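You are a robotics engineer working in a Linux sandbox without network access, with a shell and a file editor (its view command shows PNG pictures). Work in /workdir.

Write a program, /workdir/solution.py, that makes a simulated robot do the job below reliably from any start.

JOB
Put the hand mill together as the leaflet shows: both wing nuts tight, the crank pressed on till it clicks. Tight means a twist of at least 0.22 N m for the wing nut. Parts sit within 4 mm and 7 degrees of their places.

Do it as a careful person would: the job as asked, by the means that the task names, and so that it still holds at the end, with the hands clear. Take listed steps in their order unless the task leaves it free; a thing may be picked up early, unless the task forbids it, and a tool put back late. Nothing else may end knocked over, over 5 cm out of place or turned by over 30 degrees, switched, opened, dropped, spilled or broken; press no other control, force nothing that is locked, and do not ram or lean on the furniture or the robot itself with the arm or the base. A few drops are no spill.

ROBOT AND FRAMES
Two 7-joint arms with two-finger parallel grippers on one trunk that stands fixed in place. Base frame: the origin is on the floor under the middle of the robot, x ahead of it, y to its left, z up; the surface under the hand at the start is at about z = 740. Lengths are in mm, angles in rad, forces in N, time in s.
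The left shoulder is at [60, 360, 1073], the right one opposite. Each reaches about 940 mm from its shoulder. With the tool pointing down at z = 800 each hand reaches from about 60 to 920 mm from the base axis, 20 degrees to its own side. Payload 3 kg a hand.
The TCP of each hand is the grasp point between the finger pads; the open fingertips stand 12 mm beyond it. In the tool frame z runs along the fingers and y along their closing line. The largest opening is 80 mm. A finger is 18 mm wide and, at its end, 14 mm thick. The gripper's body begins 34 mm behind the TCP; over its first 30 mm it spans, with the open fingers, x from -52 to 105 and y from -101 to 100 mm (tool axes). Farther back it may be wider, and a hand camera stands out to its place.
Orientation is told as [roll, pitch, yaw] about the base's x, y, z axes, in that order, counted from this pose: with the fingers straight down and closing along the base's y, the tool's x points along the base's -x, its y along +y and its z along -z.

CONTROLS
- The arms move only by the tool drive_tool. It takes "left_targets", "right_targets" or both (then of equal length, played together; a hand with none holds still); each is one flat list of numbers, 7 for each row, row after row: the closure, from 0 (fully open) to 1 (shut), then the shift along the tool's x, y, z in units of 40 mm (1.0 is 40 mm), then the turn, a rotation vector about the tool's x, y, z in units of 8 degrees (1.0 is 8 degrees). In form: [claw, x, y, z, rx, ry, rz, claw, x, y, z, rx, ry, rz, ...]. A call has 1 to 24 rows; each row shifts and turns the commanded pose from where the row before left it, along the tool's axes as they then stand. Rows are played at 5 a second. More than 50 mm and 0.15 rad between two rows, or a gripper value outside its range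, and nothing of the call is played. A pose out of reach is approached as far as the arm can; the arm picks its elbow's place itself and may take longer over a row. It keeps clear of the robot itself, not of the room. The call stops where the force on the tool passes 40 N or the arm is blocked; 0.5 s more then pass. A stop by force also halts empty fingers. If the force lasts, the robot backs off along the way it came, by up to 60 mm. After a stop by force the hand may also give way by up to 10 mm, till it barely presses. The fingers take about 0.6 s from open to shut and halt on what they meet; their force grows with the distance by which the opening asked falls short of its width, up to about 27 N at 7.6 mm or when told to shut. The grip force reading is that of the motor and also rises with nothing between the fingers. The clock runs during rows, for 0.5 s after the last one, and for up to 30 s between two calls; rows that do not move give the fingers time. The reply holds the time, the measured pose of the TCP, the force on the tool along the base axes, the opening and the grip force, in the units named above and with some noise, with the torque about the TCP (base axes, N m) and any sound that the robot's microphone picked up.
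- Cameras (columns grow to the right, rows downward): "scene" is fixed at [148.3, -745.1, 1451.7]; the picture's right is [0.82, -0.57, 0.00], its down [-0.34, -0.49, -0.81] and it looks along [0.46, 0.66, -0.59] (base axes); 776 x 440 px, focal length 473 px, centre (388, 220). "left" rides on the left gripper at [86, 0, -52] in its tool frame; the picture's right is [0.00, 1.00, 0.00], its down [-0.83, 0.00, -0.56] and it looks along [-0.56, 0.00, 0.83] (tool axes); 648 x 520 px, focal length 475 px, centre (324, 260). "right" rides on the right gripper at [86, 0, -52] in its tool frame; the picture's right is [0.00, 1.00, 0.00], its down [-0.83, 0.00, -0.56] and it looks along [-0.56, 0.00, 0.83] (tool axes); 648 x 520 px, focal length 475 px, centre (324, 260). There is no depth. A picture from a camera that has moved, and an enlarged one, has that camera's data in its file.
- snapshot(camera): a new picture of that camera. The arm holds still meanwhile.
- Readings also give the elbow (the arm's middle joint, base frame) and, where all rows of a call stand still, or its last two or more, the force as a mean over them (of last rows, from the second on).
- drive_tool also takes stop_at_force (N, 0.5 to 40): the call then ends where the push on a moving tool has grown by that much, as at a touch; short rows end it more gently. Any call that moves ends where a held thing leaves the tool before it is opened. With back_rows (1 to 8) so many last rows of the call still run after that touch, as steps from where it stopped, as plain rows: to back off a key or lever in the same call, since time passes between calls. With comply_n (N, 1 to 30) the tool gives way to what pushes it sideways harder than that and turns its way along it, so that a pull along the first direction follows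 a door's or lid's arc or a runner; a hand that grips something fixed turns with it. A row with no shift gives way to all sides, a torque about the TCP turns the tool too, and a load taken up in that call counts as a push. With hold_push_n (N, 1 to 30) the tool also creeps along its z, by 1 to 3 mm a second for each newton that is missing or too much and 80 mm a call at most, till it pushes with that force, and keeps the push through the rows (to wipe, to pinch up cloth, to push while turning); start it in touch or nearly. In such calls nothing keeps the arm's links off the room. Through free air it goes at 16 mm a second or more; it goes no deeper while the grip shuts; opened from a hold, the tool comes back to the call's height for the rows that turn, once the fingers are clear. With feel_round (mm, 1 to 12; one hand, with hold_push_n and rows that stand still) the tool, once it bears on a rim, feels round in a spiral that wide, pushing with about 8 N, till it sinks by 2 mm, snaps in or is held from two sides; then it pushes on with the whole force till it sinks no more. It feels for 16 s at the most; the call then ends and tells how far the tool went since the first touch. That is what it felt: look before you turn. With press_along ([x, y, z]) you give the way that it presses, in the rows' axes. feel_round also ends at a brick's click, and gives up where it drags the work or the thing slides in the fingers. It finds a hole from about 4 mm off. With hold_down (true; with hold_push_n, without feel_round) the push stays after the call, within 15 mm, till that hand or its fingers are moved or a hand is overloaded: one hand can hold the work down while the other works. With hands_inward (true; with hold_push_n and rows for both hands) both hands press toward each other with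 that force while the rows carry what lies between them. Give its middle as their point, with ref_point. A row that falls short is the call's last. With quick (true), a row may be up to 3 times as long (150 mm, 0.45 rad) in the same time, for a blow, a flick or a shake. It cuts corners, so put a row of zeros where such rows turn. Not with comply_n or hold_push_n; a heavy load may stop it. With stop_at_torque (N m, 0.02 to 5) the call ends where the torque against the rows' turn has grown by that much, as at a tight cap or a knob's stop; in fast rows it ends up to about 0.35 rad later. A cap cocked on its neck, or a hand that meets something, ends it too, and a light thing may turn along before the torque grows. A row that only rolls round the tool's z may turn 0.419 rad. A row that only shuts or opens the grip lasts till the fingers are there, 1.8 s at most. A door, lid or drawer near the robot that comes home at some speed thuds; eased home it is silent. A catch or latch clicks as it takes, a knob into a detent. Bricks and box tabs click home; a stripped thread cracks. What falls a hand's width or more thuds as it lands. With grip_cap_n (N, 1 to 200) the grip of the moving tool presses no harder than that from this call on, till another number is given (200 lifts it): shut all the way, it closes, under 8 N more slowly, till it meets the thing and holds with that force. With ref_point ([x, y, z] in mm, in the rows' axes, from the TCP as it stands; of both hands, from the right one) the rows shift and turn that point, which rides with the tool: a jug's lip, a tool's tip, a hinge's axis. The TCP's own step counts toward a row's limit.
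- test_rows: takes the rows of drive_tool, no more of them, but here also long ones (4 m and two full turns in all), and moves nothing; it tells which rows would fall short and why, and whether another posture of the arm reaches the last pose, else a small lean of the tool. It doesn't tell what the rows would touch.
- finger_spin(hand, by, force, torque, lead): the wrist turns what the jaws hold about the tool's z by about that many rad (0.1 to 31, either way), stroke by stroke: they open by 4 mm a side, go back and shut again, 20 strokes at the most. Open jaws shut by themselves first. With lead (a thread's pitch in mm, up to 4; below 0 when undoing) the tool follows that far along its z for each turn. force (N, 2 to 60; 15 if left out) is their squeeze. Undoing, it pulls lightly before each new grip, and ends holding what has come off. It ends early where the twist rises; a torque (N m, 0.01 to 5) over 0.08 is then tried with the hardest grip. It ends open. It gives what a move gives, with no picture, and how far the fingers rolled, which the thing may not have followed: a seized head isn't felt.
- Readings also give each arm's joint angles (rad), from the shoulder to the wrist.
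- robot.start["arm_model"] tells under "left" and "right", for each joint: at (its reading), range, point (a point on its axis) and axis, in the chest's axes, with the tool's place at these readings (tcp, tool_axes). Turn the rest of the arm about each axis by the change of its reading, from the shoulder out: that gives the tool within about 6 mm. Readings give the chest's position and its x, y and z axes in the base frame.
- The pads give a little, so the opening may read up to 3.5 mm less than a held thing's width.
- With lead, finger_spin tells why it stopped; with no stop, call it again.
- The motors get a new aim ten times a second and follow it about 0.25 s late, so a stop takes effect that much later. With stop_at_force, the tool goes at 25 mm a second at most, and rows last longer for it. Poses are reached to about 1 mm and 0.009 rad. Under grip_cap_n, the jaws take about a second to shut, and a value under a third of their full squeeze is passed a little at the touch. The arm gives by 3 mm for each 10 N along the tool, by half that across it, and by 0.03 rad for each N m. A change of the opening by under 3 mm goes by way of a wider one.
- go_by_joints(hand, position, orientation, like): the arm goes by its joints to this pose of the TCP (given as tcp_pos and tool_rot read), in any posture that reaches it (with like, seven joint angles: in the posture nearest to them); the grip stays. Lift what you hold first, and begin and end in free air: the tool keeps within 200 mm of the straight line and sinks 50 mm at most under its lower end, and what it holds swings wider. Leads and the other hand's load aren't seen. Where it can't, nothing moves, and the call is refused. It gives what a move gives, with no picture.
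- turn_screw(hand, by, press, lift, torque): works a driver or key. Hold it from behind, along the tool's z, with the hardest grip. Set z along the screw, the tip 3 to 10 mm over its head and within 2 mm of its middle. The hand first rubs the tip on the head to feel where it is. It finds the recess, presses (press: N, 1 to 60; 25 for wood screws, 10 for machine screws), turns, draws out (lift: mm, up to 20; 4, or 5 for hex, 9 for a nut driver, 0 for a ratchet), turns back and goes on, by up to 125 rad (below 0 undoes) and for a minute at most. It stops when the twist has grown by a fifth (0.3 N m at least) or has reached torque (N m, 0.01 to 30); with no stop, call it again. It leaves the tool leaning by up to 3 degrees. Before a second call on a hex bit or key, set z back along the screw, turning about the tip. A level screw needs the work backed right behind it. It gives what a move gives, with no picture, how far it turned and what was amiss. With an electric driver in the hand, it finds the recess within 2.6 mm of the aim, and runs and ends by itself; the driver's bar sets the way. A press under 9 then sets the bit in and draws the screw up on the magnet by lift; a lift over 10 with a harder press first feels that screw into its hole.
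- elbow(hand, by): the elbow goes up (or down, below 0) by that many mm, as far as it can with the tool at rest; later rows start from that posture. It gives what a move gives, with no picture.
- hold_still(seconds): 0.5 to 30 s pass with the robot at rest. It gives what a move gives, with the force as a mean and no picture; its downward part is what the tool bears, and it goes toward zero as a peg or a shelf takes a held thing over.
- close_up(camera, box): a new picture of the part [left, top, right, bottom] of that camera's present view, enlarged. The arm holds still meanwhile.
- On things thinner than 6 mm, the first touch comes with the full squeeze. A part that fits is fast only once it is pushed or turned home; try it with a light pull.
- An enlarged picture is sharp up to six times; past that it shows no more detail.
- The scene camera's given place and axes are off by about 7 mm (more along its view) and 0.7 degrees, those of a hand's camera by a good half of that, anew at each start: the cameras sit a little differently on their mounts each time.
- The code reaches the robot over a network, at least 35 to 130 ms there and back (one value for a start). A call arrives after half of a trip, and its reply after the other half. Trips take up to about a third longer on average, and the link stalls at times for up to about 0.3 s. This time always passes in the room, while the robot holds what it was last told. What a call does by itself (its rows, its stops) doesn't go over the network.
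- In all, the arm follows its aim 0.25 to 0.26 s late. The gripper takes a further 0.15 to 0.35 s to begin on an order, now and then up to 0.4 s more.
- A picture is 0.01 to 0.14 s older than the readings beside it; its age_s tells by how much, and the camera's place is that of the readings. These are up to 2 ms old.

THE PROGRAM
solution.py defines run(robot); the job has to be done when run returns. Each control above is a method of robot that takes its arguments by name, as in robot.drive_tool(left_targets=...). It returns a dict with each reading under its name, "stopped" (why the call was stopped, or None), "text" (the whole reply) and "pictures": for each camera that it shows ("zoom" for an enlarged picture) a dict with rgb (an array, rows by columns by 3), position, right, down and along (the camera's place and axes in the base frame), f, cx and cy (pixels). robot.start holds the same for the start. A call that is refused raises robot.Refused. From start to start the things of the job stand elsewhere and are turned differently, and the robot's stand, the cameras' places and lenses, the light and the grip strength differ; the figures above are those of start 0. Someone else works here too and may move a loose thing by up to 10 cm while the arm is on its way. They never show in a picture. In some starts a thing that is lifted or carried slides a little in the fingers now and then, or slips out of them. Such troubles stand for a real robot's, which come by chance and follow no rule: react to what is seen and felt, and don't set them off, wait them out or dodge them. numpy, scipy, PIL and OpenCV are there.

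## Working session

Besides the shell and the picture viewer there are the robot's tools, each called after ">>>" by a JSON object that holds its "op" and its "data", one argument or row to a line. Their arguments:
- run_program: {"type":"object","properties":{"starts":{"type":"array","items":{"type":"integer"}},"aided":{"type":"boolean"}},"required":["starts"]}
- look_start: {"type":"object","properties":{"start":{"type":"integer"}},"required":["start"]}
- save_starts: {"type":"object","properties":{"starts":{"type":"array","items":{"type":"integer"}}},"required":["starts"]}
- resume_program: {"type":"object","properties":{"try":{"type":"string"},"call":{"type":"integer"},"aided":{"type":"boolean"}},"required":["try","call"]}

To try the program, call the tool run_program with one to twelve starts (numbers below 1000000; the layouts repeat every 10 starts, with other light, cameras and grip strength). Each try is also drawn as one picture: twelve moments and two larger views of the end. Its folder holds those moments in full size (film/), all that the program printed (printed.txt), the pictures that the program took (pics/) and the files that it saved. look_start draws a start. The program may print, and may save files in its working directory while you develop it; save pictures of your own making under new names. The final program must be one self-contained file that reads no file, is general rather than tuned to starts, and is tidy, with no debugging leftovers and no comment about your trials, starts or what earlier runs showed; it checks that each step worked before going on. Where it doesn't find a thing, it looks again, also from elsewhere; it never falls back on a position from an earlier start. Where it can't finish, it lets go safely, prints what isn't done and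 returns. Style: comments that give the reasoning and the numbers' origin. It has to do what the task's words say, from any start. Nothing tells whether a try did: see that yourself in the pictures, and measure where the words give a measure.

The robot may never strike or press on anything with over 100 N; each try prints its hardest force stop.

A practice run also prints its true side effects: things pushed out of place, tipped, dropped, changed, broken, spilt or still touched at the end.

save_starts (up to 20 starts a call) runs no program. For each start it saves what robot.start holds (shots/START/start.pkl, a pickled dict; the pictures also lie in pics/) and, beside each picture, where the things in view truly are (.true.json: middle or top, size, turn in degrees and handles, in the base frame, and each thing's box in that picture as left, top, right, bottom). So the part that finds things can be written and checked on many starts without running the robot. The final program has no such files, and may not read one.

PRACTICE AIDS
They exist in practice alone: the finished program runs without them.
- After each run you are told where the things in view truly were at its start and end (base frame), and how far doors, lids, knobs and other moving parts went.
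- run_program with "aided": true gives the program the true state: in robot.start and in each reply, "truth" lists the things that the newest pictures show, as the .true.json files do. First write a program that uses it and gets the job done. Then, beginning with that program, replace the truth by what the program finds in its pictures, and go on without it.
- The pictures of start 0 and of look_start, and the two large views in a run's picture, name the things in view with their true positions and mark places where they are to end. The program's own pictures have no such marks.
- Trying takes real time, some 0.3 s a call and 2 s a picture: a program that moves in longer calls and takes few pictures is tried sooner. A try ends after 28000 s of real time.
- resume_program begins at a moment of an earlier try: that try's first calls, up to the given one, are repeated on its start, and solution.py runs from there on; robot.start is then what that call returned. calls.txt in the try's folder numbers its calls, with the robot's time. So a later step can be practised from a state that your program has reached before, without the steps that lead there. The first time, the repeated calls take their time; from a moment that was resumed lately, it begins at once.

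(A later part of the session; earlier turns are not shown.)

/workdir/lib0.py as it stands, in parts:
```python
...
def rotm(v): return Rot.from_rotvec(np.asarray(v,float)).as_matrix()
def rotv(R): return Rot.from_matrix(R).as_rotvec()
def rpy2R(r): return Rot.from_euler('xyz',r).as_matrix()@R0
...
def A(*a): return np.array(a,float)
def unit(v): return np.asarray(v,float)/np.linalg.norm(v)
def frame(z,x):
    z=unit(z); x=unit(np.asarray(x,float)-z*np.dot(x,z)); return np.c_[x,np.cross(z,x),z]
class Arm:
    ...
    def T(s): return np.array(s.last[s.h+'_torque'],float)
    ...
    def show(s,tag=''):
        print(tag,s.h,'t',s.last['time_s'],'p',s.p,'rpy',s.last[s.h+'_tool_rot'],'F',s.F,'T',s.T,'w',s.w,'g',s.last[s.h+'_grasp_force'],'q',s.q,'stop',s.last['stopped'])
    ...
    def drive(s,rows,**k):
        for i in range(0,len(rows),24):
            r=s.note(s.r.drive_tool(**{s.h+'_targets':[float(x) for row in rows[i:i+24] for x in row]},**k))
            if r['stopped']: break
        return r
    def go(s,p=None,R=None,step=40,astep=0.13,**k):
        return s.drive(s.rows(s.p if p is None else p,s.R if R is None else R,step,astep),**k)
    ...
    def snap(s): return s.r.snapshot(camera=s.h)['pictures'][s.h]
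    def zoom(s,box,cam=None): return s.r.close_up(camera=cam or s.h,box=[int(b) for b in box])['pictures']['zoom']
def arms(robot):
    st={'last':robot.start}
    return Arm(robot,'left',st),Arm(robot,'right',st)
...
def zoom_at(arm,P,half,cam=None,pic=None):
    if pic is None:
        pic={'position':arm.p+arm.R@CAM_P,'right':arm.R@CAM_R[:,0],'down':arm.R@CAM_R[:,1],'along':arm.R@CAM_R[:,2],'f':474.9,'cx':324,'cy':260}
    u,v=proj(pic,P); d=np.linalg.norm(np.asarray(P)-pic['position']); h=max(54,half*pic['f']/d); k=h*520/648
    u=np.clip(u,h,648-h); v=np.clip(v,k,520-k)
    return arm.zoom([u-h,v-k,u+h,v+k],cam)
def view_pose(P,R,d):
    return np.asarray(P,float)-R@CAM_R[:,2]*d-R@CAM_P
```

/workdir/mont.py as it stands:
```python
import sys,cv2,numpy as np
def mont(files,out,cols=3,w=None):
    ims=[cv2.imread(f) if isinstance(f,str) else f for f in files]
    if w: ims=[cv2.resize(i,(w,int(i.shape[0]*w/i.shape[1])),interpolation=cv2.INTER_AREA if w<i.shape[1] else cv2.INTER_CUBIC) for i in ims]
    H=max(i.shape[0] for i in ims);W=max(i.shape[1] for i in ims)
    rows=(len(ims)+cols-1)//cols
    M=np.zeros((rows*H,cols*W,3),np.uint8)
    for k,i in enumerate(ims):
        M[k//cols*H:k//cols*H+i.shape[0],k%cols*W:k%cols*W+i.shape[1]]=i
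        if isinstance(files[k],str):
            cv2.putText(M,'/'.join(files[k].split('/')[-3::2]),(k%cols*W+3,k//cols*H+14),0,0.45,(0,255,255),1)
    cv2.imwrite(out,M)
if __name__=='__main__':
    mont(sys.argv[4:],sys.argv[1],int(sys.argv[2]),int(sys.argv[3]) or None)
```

View /workdir/v/a.png

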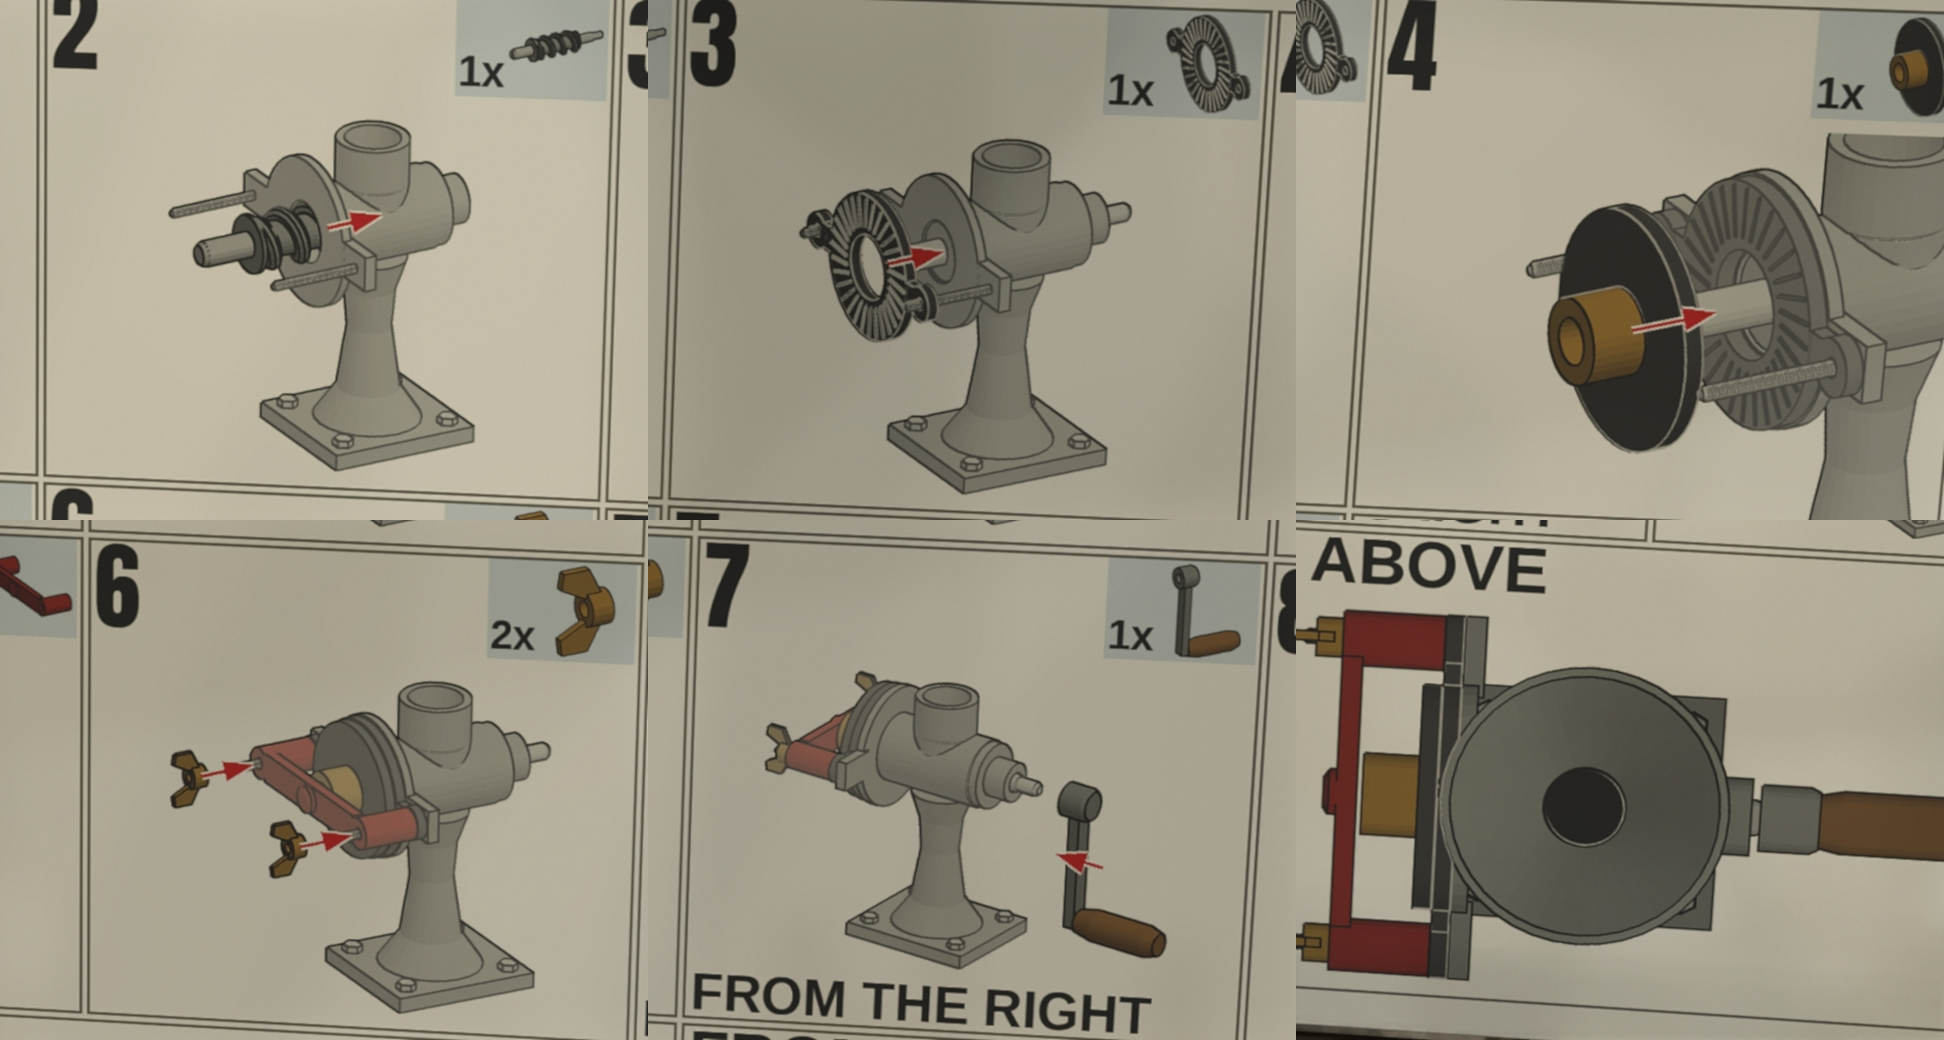

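View /workdir/v/b.png

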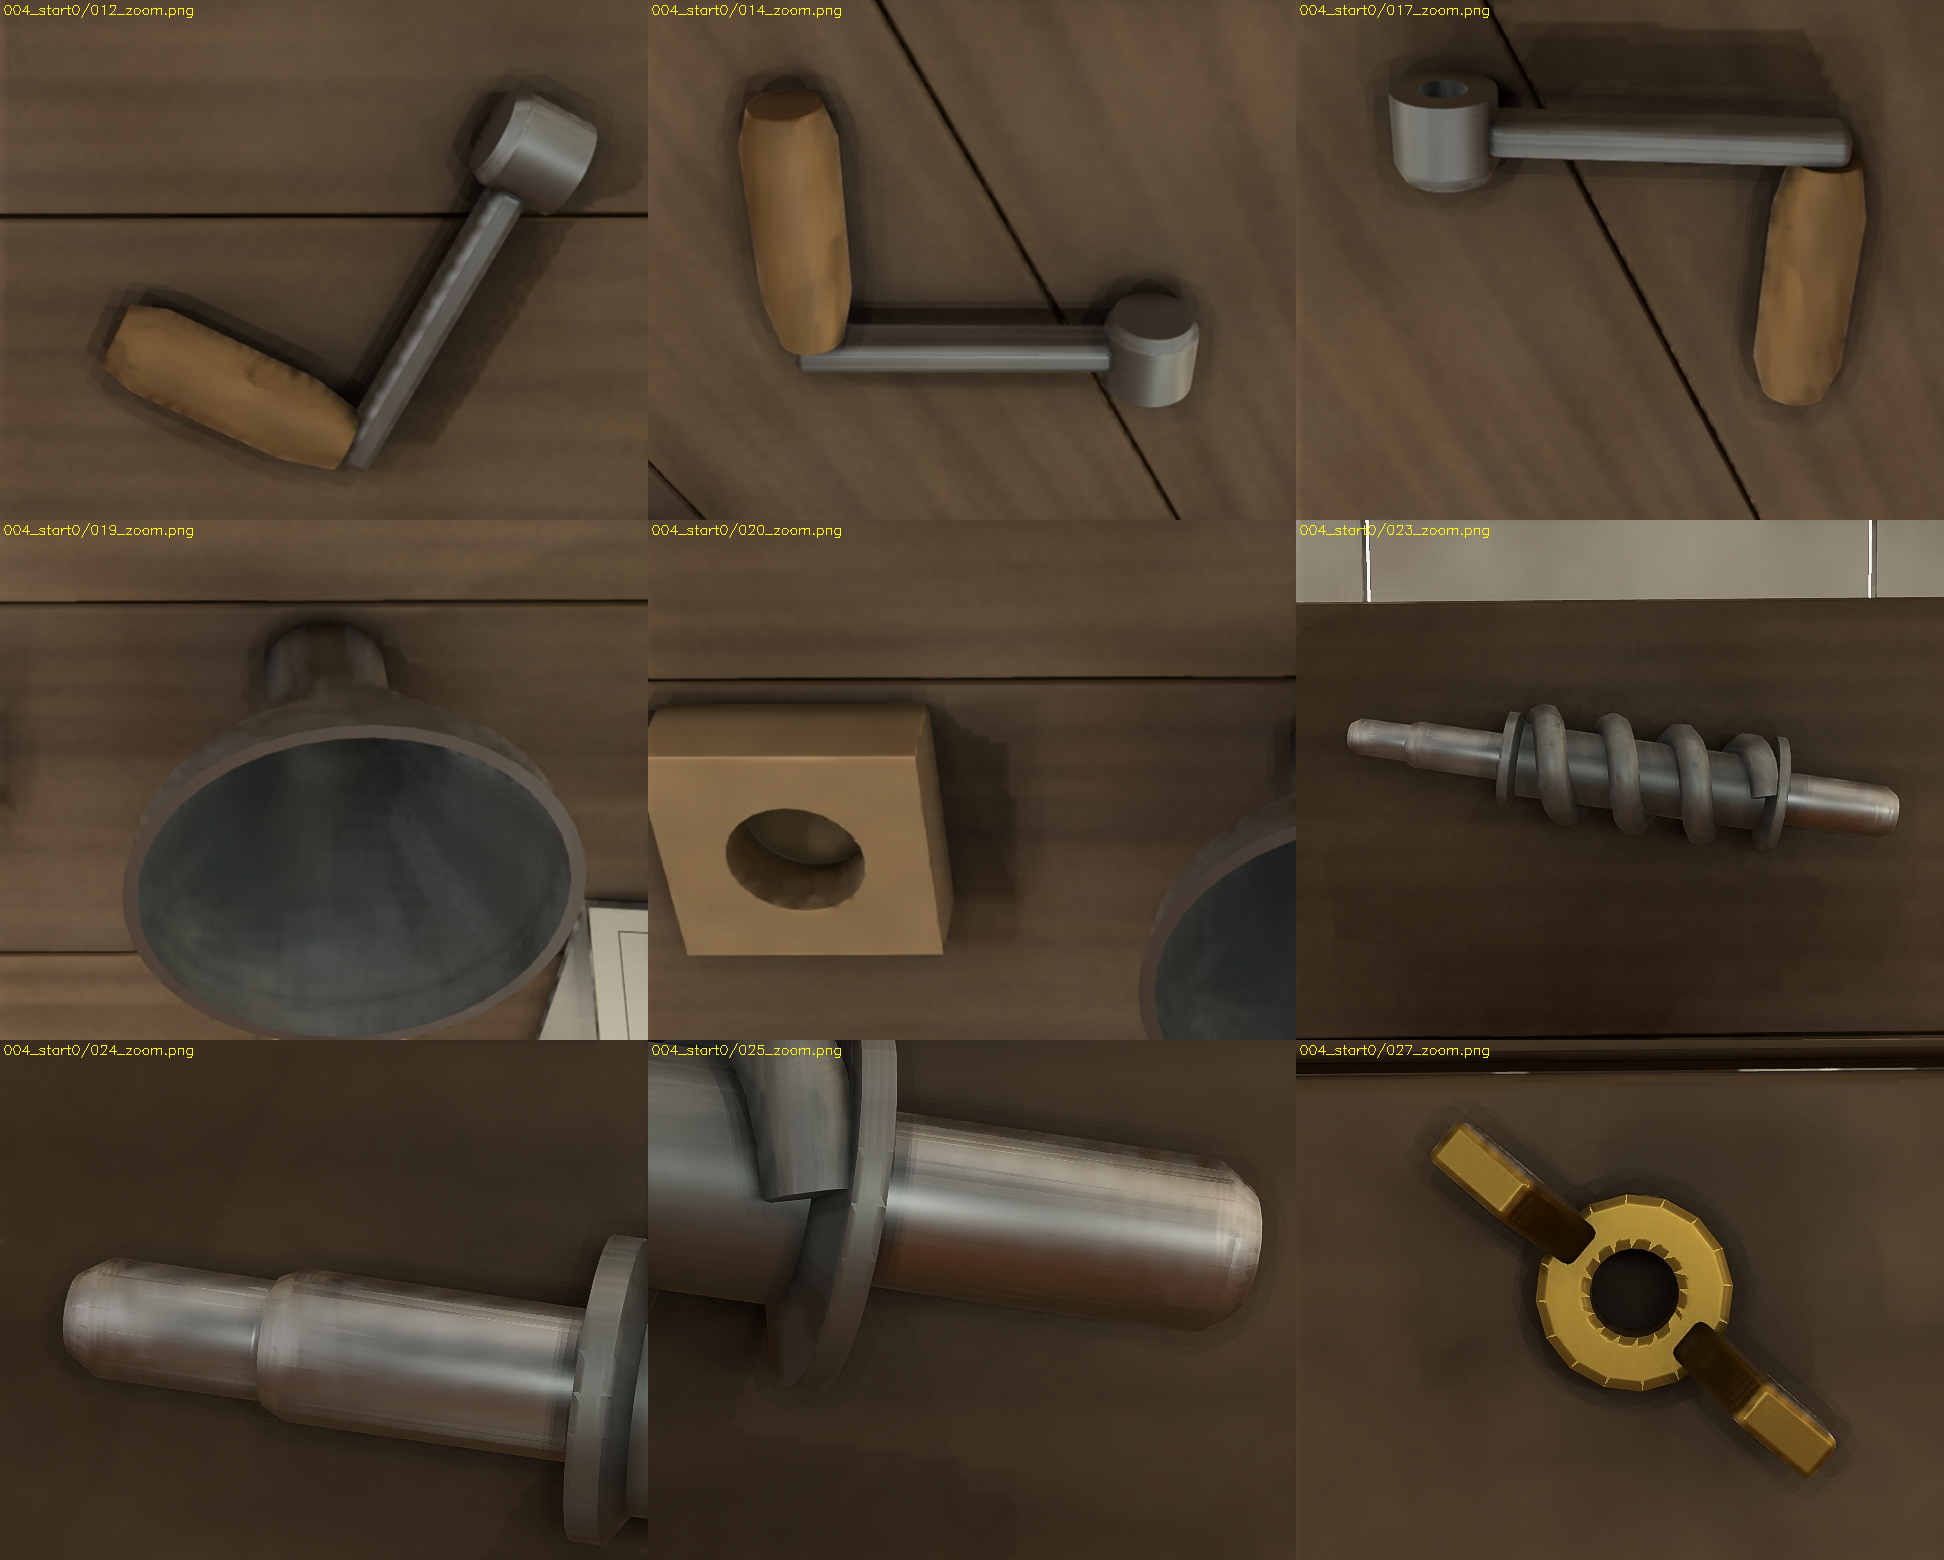

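View /workdir/v/c.png

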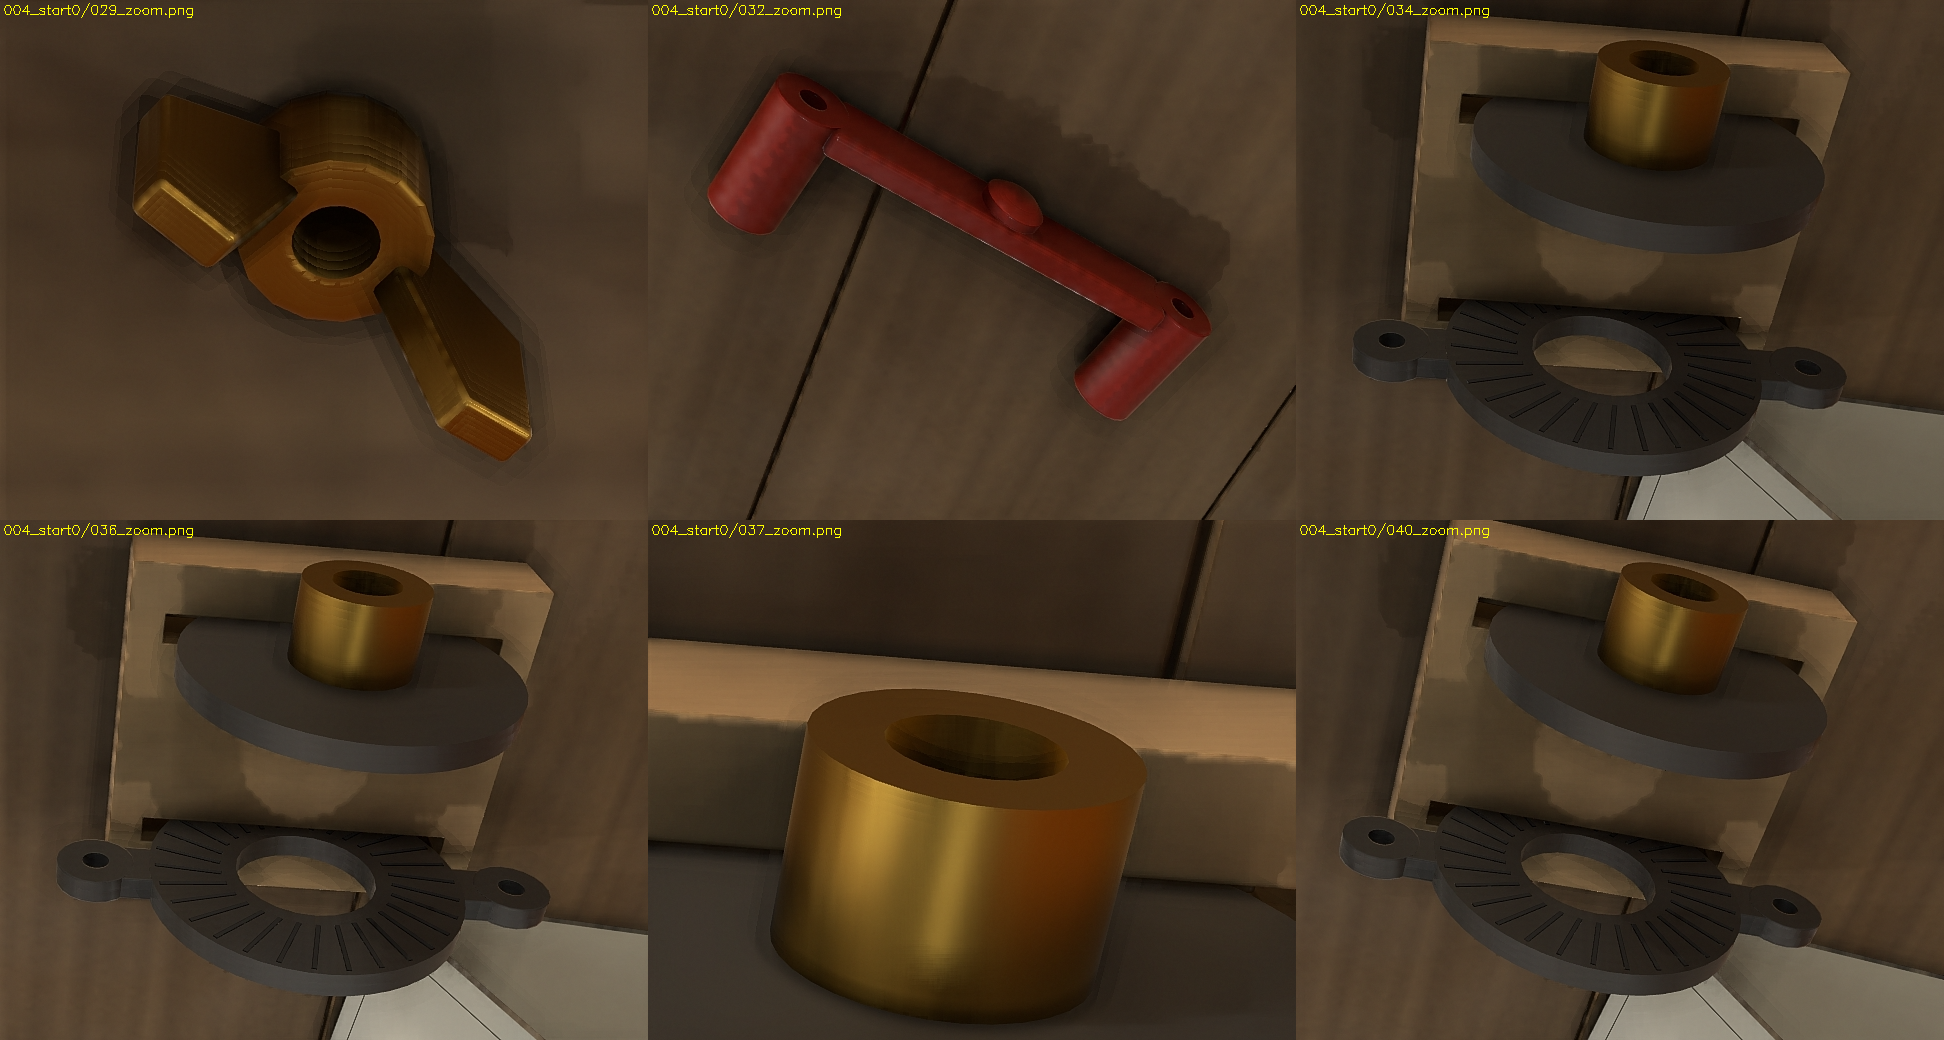

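```bash
cd /workdir; cat > kin.py <<'E'
import pickle,numpy as np
from lib0 import *
S=pickle.load(open('/workdir/shots/0/start.pkl','rb'))
def fk(hand,q,full=False):
    m=S['arm_model'][hand]; R=np.eye(3); t=np.zeros(3); pts=[];axs=[]
    for i in range(7):
        p=np.array(m['point'][i]);a=np.array(m['axis'][i])
        pts.append(R@p+t+A(0,0,1073));axs.append(R@a)
        Ri=rotm(unit(a)*(q[i]-m['at'][i])); t=t+R@(p-Ri@p); R=R@Ri
    P=R@np.array(m['tcp'])+t+A(0,0,1073); Rt=R@np.array(m['tool_axes']).T
    return (P,Rt,np.array(pts),np.array(axs)) if full else (P,Rt)
def ik(hand,P,Rt,q0=None,it=300):
    m=S['arm_model'][hand]; rg=np.array(m['range']); q=np.array(m['at'] if q0 is None else q0,float); mid=rg.mean(1); half=(rg[:,1]-rg[:,0])/2
    for k in range(it):
        p,R,pts,axs=fk(hand,q,True)
        e=np.r_[(P-p)/300,rotv(Rt@R.T)]
        J=np.vstack([np.cross(axs,p-pts).T/300,axs.T])
        Ji=J.T@np.linalg.inv(J@J.T+1e-3*np.eye(6))
        n=np.linalg.norm(e); 
        dq=Ji@(e*min(1,0.2/max(n,1e-9)))+(np.eye(7)-Ji@J)@(-0.1*((q-mid)/half)**3)*(k<it-30)
        q=np.clip(q+dq,rg[:,0],rg[:,1])
    return q,n*300,np.min(np.minimum(q-rg[:,0],rg[:,1]-q))
if __name__=='__main__':
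    np.set_printoptions(precision=2,suppress=True,linewidth=150)
    print(fk('left',[0.056,1.119,0.187,0.492,-0.159,1.541,-1.34])[0],[848.9,271.4,1000.2])
    print(fk('left',[0.054,0.942,0.028,1.115,0.017,1.632,0.073])[0],[707.2,305.9,863.])
    print(fk('right',[-0.316,0.325,0.094,2.065,-0.037,0.756,-1.297])[0],[634.7,-489.6,915.4])
    for P in ([600,-60,910],[720,-60,910],[600,140,910],[720,140,910]):
        for x in ([0,0,1],[1,0,0],[-1,0,0],[0,0,-1]):
            print('nut',P,x,*ik('left',A(*P),frame([0,-1,0],x)))
    for P in ([910,178,820],[960,303,820],[910,453,820],[660,-60,940],[660,140,940]):
        for pit in (0,-0.3,-0.5,-0.7):
            print('plate',P,pit,*ik('left',A(*P),rpy2R([0,pit,0])))
E
python3 kin.py
```

```text
[848.99 270.73 999.49] [848.9, 271.4, 1000.2]
[707.38 306.   863.42] [707.2, 305.9, 863.0]
[ 634.21 -490.65  915.3 ] [634.7, -489.6, 915.4]
nut [600, -60, 910] [0, 0, 1] [-0.24  0.88  0.76  1.87  1.56  0.94  0.47] 1.2332942208778243e-13 0.8496345800930297
nut [600, -60, 910] [1, 0, 0] [-0.24  0.88  0.76  1.87  1.56  0.94  2.04] 3.5125149134764167e-13 0.03895691787999267
nut [600, -60, 910] [-1, 0, 0] [-0.24  0.88  0.76  1.87  1.56  0.94 -1.1 ] 3.127200146661923e-13 0.8522871477726561
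nut [600, -60, 910] [0, 0, -1] [-0.17  0.83  0.67  1.87  1.62  1.   -2.67] 7.418779784955794e-14 0.8984296559923799
nut [720, -60, 910] [0, 0, 1] [-0.04  1.05  0.56  1.39  1.42  1.05  0.74] 2.354073042417803e-13 0.6730821662757107
nut [720, -60, 910] [1, 0, 0] [0.07 1.01 0.39 1.39 1.55 1.14 2.08] 69.57671602547805 0.0
nut [720, -60, 910] [-1, 0, 0] [-0.06  1.06  0.59  1.39  1.4   1.03 -0.82] 2.6901567433602673e-13 0.663327227764317
nut [720, -60, 910] [0, 0, -1] [-0.08  1.08  0.62  1.39  1.37  1.01 -2.39] 2.3536237251954805e-13 0.6498436392554707
nut [600, 140, 910] [0, 0, 1] [-0.45  0.67  0.52  2.06  1.4   1.31  0.5 ] 1.2970410712409167e-13 0.9762159183808681
nut [600, 140, 910] [1, 0, 0] [-0.26  0.62  0.32  2.06  1.48  1.41  2.06] 1.6045325432257426e-13 0.013677710915644514
nut [600, 140, 910] [-1, 0, 0] [-0.46  0.68  0.53  2.06  1.39  1.3  -1.07] 1.6116154207540266e-13 0.9758973392906638
nut [600, 140, 910] [0, 0, -1] [-0.41  0.66  0.48  2.06  1.41  1.33 -2.64] 2.1198796353773223e-13 0.9770375614514197
nut [720, 140, 910] [0, 0, 1] [-0.32  0.91  0.44  1.59  1.32  1.33  0.72] 2.638392117210122e-13 0.8130914188746834
nut [720, 140, 910] [1, 0, 0] [-0.05  0.86  0.09  1.58  1.54  1.51  2.08] 58.334366580036786 0.0
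nut [720, 140, 910] [-1, 0, 0] [-0.36  0.93  0.5   1.59  1.28  1.3  -0.84] 6.090460291061954e-13 0.7952748818343307
nut [720, 140, 910] [0, 0, -1] [-0.42  0.96  0.58  1.6   1.22  1.25 -2.4 ] 9.704446046951054e-14 0.769395724483288
plate [910, 178, 820] 0 [ 0.21  1.46  0.    0.4  -0.    1.76  0.21] 283.20825175607587 0.2714606134006585
plate [910, 178, 820] -0.3 [ 0.24  1.49 -0.07  0.35 -0.    1.01  0.24] 14.298919252148021 0.23768976239735085
plate [910, 178, 820] -0.5 [ 0.29  1.25 -0.14  0.89 -0.01  0.52  0.29] 2.88929133001635e-13 0.4787004374530355
plate [910, 178, 820] -0.7 [ 0.38  1.22 -0.27  1.07  0.06  0.2   0.32] 5.380345188466123e-13 0.5067623144693636
plate [960, 303, 820] 0 [ 0.06  1.41  0.    0.53 -0.    1.29  0.06] 180.49310460389444 0.32006910102885766
plate [960, 303, 820] -0.3 [ 0.07  1.49 -0.02  0.43  0.    1.2   0.07] 198.34491711551323 0.24265802781724144
plate [960, 303, 820] -0.5 [ 0.07  1.71 -0.04  0.1  -0.    0.88  0.09] 14.932566716901206 0.0
plate [960, 303, 820] -0.7 [ 0.09  1.45 -0.07  0.61  0.    0.38  0.11] 3.7122124000808666e-13 0.2801969516909031
plate [910, 453, 820] 0 [-0.11  1.57  0.    0.29 -0.    1.52 -0.11] 218.66899463794132 0.15379648505331645
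plate [910, 453, 820] -0.3 [-0.11  1.31 -0.    0.69  0.05  0.85 -0.14] 4.833941774224755e-13 0.422635995709175
plate [910, 453, 820] -0.5 [-0.1   1.16 -0.02  1.06  0.15  0.43 -0.22] 5.1781727042042e-13 0.5705383406877651
plate [910, 453, 820] -0.7 [-0.11  1.14  0.03  1.19  0.33  0.12 -0.41] 3.872581382030917e-13 0.5873123147416648
plate [660, -60, 940] 0 [ 0.75  0.72 -0.19  1.36  0.14  1.07  0.54] 3.8440030088335567e-13 1.0110797538512024
plate [660, -60, 940] -0.3 [ 0.95  0.62 -0.37  1.64  0.05  0.67  0.64] 5.807861811024472e-13 1.1043062311053067
plate [660, -60, 940] -0.5 [ 1.18  0.65 -0.6   1.78  0.05  0.42  0.71] 3.8093792009456603e-13 0.9991836942091088
plate [660, -60, 940] -0.7 [ 1.44  0.79 -0.87  1.86  0.24  0.21  0.67] 2.7771159653835157e-13 0.7843895623524952
plate [660, 140, 940] 0 [ 0.44  0.42 -0.1   1.85  0.05  0.88  0.32] 3.102298133840442e-13 1.1885274743261482
plate [660, 140, 940] -0.3 [ 0.59  0.34 -0.24  2.08 -0.07  0.45  0.44] 2.7286412337625483e-13 0.9533841754070234
plate [660, 140, 940] -0.5 [ 0.87  0.36 -0.52  2.2  -0.13  0.17  0.54] 3.468566818178177e-13 0.7427528728844803
plate [660, 140, 940] -0.7 [ 1.18  0.49 -0.76  2.27  0.3  -0.11  0.27] 2.346899798023682e-13 0.46403172551891636
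```

```bash
cd /workdir; cat >> lib0.py <<'E'
def cam_frame(along,down):
    z=unit(along); y=unit(np.asarray(down,float)-z*np.dot(down,z)); return np.c_[np.cross(y,z),y,z]@CAM_R.T
E
cat > e1.py <<'E'
def run(robot):
    L,Rr=arms(robot)
    P=A(675,-150,905)
    def view(arm,rpy,d,P=P,half=100):
        R=rpy2R(rpy); arm.go(view_pose(P,R,d),R); arm.drive([[arm.claw,0,0,0,0,0,0]]*2); arm.show(); arm.snap(); zoom_at(arm,P,half)
    view(Rr,[0,0.0,0],330)
    view(Rr,[0,0.59,0],280)
    view(Rr,[0,-0.2,0],300)
    view(Rr,[0,0,0.8],300)
    view(Rr,[0,0,1.57],300)
    view(Rr,[0,-0.45,1.57],330)
    view(Rr,[0,0,2.4],300)
    Rr.go([500,-400,1150],rpy2R([0,0,0]))
    view(L,[0,0.2,0],300)
    view(L,[0,0,-0.8],300)
    view(L,[0,0,-1.57],300)
    view(L,[0,-0.45,-1.57],300)
    view(L,[0,-0.9,-1.57],350)
    view(L,[0,0.59,-1.57],280)
E
cat lib0.py e1.py > solution.py
```

```text
(no output)
```

>>> {"op": "run_program", "data": {
  "starts": [0],
  "aided": true
}}

```text
start 0: the program ran to its end; ended at 46 s after 53 calls; force stops 0; side effects: none; picture: runs/005_start0/film.png
truly, at the start (base frame, mm): mill auger middle [566.0, 243.0, 758.0], turned -13.0 degrees; eared grinding plate middle [910.0, 178.0, 787.0], turned 0.0 degrees; hubbed grinding plate middle [910.0, 253.0, 786.0], turned 121.0 degrees; mill bridge middle [684.0, 26.0, 750.0], turned 73.0 degrees; mill hopper middle [820.0, -364.0, 782.0], turned 80.0 degrees; wing nut middle [842.0, 361.0, 751.0], turned -107.0 degrees; wing nut middle [671.0, 304.0, 751.0], turned -131.0 degrees; mill crank middle [660.0, -440.0, 752.0], turned 153.0 degrees
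truly, at the end (base frame, mm): mill auger middle [566.0, 243.0, 758.0], turned -13.0 degrees; eared grinding plate middle [910.0, 178.0, 787.0], turned 0.0 degrees; hubbed grinding plate middle [910.0, 253.0, 786.0], turned 121.0 degrees; mill bridge middle [684.0, 26.0, 750.0], turned 73.0 degrees; mill hopper middle [820.0, -364.0, 782.0], turned 80.0 degrees; wing nut middle [842.0, 361.0, 751.0], turned -107.0 degrees; wing nut middle [671.0, 304.0, 751.0], turned -131.0 degrees; mill crank middle [660.0, -440.0, 752.0], turned 153.0 degrees; leaflet middle [1027.0, -74.0, 873.0], turned -95.0 degrees
 right t 2.5 p [ 574.8 -149.8 1125.3] rpy [0.0, 0.0, 0.0] F [0.3 0.2 0.1] T [ 0.02  0.02 -0.07] w 80.4 g 0.0 q [ 0.237 -0.009  0.15   1.937  0.002  1.213  0.387] stop None
 right t 5.4 p [ 688.5 -152.5 1101.2] rpy [-0.003, 0.475, 0.0] F [ 1.6  0.1 -0.6] T [ 0.01 -0.02  0.01] w 80.4 g 0.0 q [0.227 0.913 0.127 0.555 0.052 2.128 0.344] stop None
 right t 8.6 p [ 556.2 -147.4 1080.5] rpy [0.003, -0.199, 0.0] F [-0.9  0.  -0.4] T [-0.02  0.02  0.03] w 80.4 g 0.0 q [ 0.323 -0.119  0.099  2.234 -0.087  0.845  0.473] stop None
 right t 11.6 p [ 618.3 -209.8 1102.1] rpy [0.002, 0.003, 0.794] F [ 0.6 -0.4  0.5] T [ 0.01 -0.04 -0.02] w 80.4 g 0.0 q [ 0.262  0.072  0.002  1.897  0.     1.176 -0.531] stop None
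 right t 14.6 p [ 675.6 -232.1 1100. ] rpy [0.0, -0.002, 1.573] F [0.2 0.1 0.6] T [-0.01  0.01  0.  ] w 80.4 g 0.1 q [ 0.183  0.229  0.023  1.695 -0.005  1.218 -1.365] stop None
 right t 17.0 p [ 675.4 -335.2 1062.8] rpy [-0.005, -0.448, 1.574] F [0.4 0.7 0. ] T [-0.02  0.    0.  ] w 80.4 g 0.0 q [-0.066  0.232 -0.014  1.813  0.49   1.178 -1.862] stop None
 right t 20.3 p [ 734.9 -204.5 1100.1] rpy [0.002, -0.002, 2.395] F [ 0.  -0.1 -0.1] T [-0.05  0.    0.01] w 80.4 g 0.1 q [ 0.159  0.454  0.089  1.365 -0.038  1.326 -2.149] stop None
 left t 28.5 p [ 625.2  -99.  1119.4] rpy [-0.003, 0.175, 0.002] F [ 0.3  0.3 -0.1] T [ 0.01  0.03 -0.01] w 79.9 g 0.1 q [ 0.562  0.892  0.244  0.572 -0.073  1.82   0.717] stop None
 left t 31.6 p [ 620.7  -93.2 1100.7] rpy [0.002, 0.005, -0.8] F [ 0.8 -0.5  0. ] T [ 0.    0.   -0.05] w 79.9 g 0.1 q [ 0.499  0.592  0.271  1.162 -0.154  1.41  -0.049] stop None
 left t 34.6 p [ 675.6  -67.4 1099.3] rpy [-0.002, 0.002, -1.571] F [-0.2  0.2  0.6] T [-0.01  0.02  0.02] w 79.9 g 0.0 q [ 0.421  0.757  0.351  0.904 -0.239  1.513 -0.876] stop None
 left t 38.6 p [ 673.9    9.5 1045.1] rpy [0.005, -0.45, -1.571] F [ 0.2 -0.1 -0.2] T [ 0.    0.02 -0.02] w 79.9 g 0.1 q [-0.014  0.466  0.539  1.655  0.218  0.885 -1.241] stop None
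 left t 41.8 p [677.2 102.3 966.1] rpy [-0.007, -0.906, -1.569] F [-1.   1.  -0.3] T [ 0.01  0.01 -0.01] w 79.9 g 0.1 q [-0.44   0.585  0.771  1.88   0.749  0.761 -1.911] stop None
 left t 45.9 p [ 673.8  -97.  1053.3] rpy [0.004, 0.126, -1.569] F [ 0.4 -0.4  0.3] T [0. 0. 0.] w 79.9 g 0.2 q [ 0.599  1.038  0.237  0.489 -0.302  1.705 -0.869] stop None
```

```bash
cd /workdir; python3 - <<'E'
import cv2,glob
from mont import mont
fs=sorted(glob.glob('runs/005_start0/pics/*zoom.png'))
print(fs)
mont([fs[i] for i in (1,5,7,10,11,12)],'v/a.png',3)
E
cat runs/005_start0/pics/*zoom.json | head -c 1200
```

```text
['runs/005_start0/pics/004_zoom.png', 'runs/005_start0/pics/009_zoom.png', 'runs/005_start0/pics/013_zoom.png', 'runs/005_start0/pics/018_zoom.png', 'runs/005_start0/pics/022_zoom.png', 'runs/005_start0/pics/027_zoom.png', 'runs/005_start0/pics/031_zoom.png', 'runs/005_start0/pics/037_zoom.png', 'runs/005_start0/pics/042_zoom.png', 'runs/005_start0/pics/046_zoom.png', 'runs/005_start0/pics/051_zoom.png', 'runs/005_start0/pics/055_zoom.png', 'runs/005_start0/pics/060_zoom.png']
{"position": [488.7, -149.1, 1176.7], "right": [0.0008, 1.0, -0.0003], "down": [0.8278, -0.0005, 0.5611], "along": [0.5611, -0.0006, -0.8278], "f": 1068.5, "cx": 326.2, "cy": 256.6, "age_s": 0.032}{"position": [635.8, -151.8, 1186.1], "right": [-0.0016, 1.0, -0.0032], "down": [0.9926, 0.0019, 0.1215], "along": [0.1215, -0.0029, -0.9926], "f": 921.4, "cx": 314.3, "cy": 244.5, "age_s": 0.026}{"position": [461.7, -146.8, 1114.1], "right": [0.0001, 1.0, 0.0043], "down": [0.7004, -0.0032, 0.7137], "along": [0.7137, 0.003, -0.7004], "f": 968.4, "cx": 335.2, "cy": 261.0, "age_s": 0.044}{"position": [558.2, -270.4, 1153.7], "right": [-0.7129, 0.7013, 0.0023], "down": [0.5824, 0.5902, 0.5591], "along":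 [0.3907, 0.3999, -0.8291], "f": 973.9, "cx": 321.9, "cy": 261.0, "age_s": 0.028}{"position": [676.3, -318.0, 1151.1], "right": [-1.0, -0.0016, 0.0009], "down": [-0.0007, 0.8264, 0.5631], "along": [-0.0017, 0.5631, -0.8264], "f": 967.7, "cx": 324.0, "cy": 261.0, "age_s": 0.045}{"position": [676.0, -434.8, 1071.5], "right": [-1.0, -0.0004, -0.0033], "down": [-0.0031, 0.5018, 0.865], "along": [0.0013, 0.865, -0.5018], "f": 1069.1, "cx": 322.9, "cy": 265.6, "age_s": 0.039}{"position": [798.9, -26
```

View /workdir/v/a.png

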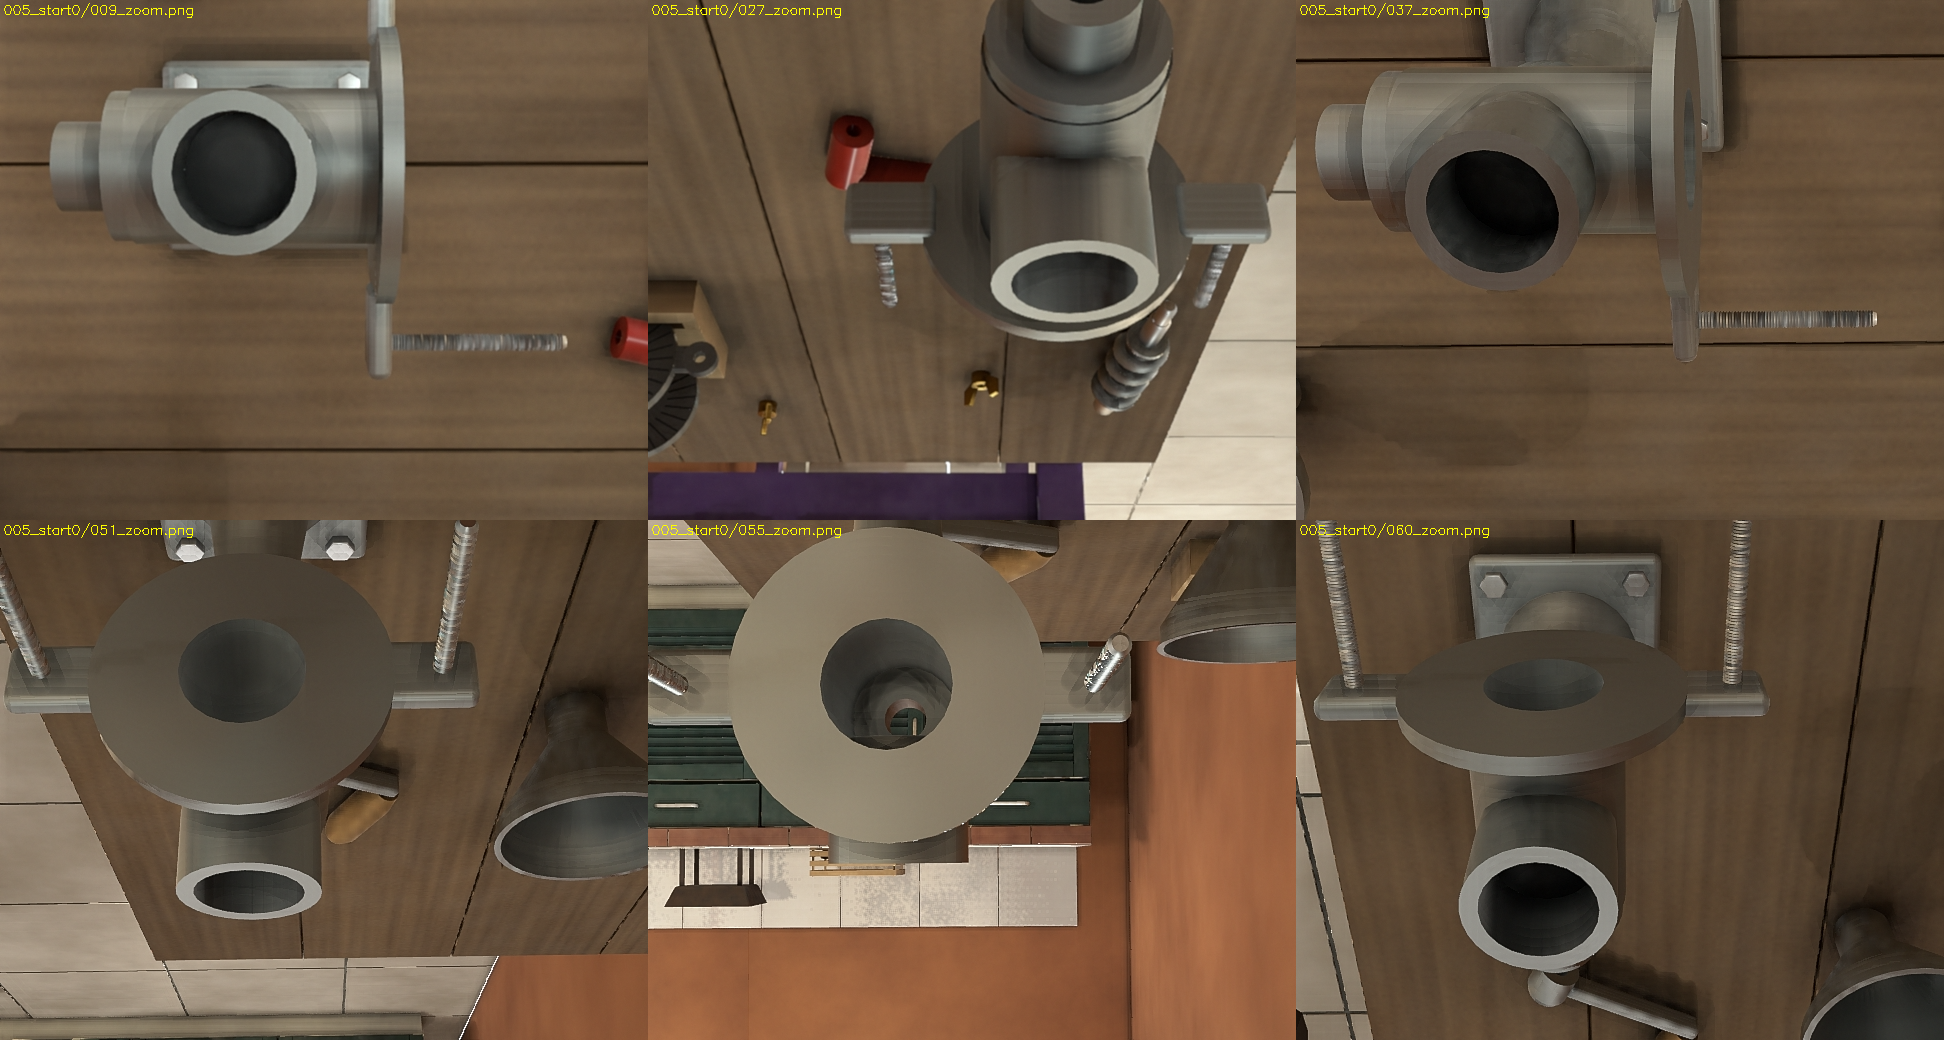

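```bash
cd /workdir; cat > dev.py <<'E'
import json,glob,cv2,numpy as np
from lib0 import *
np.set_printoptions(precision=2,suppress=True,linewidth=170)
def load(f,cam=None):
    d=json.load(open(f[:-4]+'.json')); d={k:(np.array(v,float) if isinstance(v,list) else v) for k,v in d.items()}
    d['rgb']=cv2.imread(f)[:,:,::-1].copy(); d['file']=f; d['cam']=cam
    return d
def pic(run,n,cam=None):
    return load(glob.glob(f'/workdir/runs/{run:03d}_*/pics/{n:03d}_*.png')[0],cam)
def ray(p,uv):
    return unit(p['along']+p['right']*(uv[0]-p['cx'])/p['f']+p['down']*(uv[1]-p['cy'])/p['f'])
def tri(obs):
    M=np.zeros((3,3));b=np.zeros(3)
    for p,uv in obs:
        d=ray(p,uv);Q=np.eye(3)-np.outer(d,d);M+=Q;b+=Q@p['position']
    return np.linalg.solve(M,b)
def onplane(p,uv,ax,v):
    d=ray(p,uv); return p['position']+d*(v-p['position'][ax])/d[ax]
E
python3 - <<'E'
from dev import *
P={n:pic(5,n) for n in (9,27,37,51,55,60)}
print('neck R',tri([(P[9],(234,172)),(P[27],(427,283))]))
print('neck L',tri([(P[51],(249,371)),(P[60],(242,387)),(P[37],(196,213))]))
F=tri([(P[51],(242,150)),(P[55],(238,164)),(P[60],(247,165))]);print('face',F)
print('tip',tri([(P[37],(581,318)),(P[55],(473,123)),(P[51],(466,0))]))
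print('root',tri([(P[37],(403,319)),(P[55],(443,168)),(P[51],(440,150)),(P[60],(437,163))]))
print('root2',tri([(P[55],(34,170)),(P[51],(41,155)),(P[60],(57,165))]))
for uv in [(82,164),(396,164),(172,164),(304,164),(482,125),(482,200)]: print(uv,onplane(P[55],uv,1,F[1])-F)
for uv in [(50,165),(100,165),(126,92),(75,122),(75,210),(250,88),(380,88),(378,376),(367,330),(391,330),(568,341),(391,341)]: print(uv,onplane(P[9],uv,2,F[2])-F)
for uv in [(152,172),(317,172),(172,172),(297,172)]: print(uv,onplane(P[9],uv,2,F[2]+55)-F)
for uv in [(173,37),(366,35)]: print(uv,onplane(P[60],uv,2,748)-F)
E
```

```text
neck R [ 647.25 -175.16  926.36]
neck L [ 649.82 -180.14  928.43]
face [ 649.35 -130.22  877.24]
tip [709.85 -68.86 876.29]
root [ 709.85 -129.8   877.64]
root2 [ 588.76 -129.19  879.66]
(82, 164) [-45.81   0.     0.13]
(396, 164) [46.4   0.   -0.29]
(172, 164) [-19.36   0.     0.01]
(304, 164) [19.4   0.   -0.17]
(482, 125) [ 71.67   0.   -11.97]
(482, 200) [71.58  0.   10.22]
(50, 165) [  -2.36 -110.93    0.  ]
(100, 165) [ -2.39 -94.19   0.  ]
(126, 92) [-26.51 -84.93   0.  ]
(75, 122) [ -16.63 -102.13    0.  ]
(75, 210) [  12.72 -103.01    0.  ]
(250, 88) [-27.87 -43.84   0.  ]
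(380, 88) [-27.94  -0.83   0.  ]
(378, 376) [69.74 -0.52  0.  ]
(367, 330) [53.64 -4.44  0.  ]
(391, 330) [53.62  3.76  0.  ]
(568, 341) [57.31 64.28  0.  ]
(391, 341) [57.45  3.8   0.  ]
(152, 172) [ -2.48 -67.    55.  ]
(317, 172) [ -2.56 -21.61  55.  ]
(172, 172) [ -2.49 -61.49  55.  ]
(297, 172) [ -2.55 -27.11  55.  ]
(173, 37) [ -45.14    5.39 -129.24]
(366, 35) [  45.15    6.38 -129.24]
```

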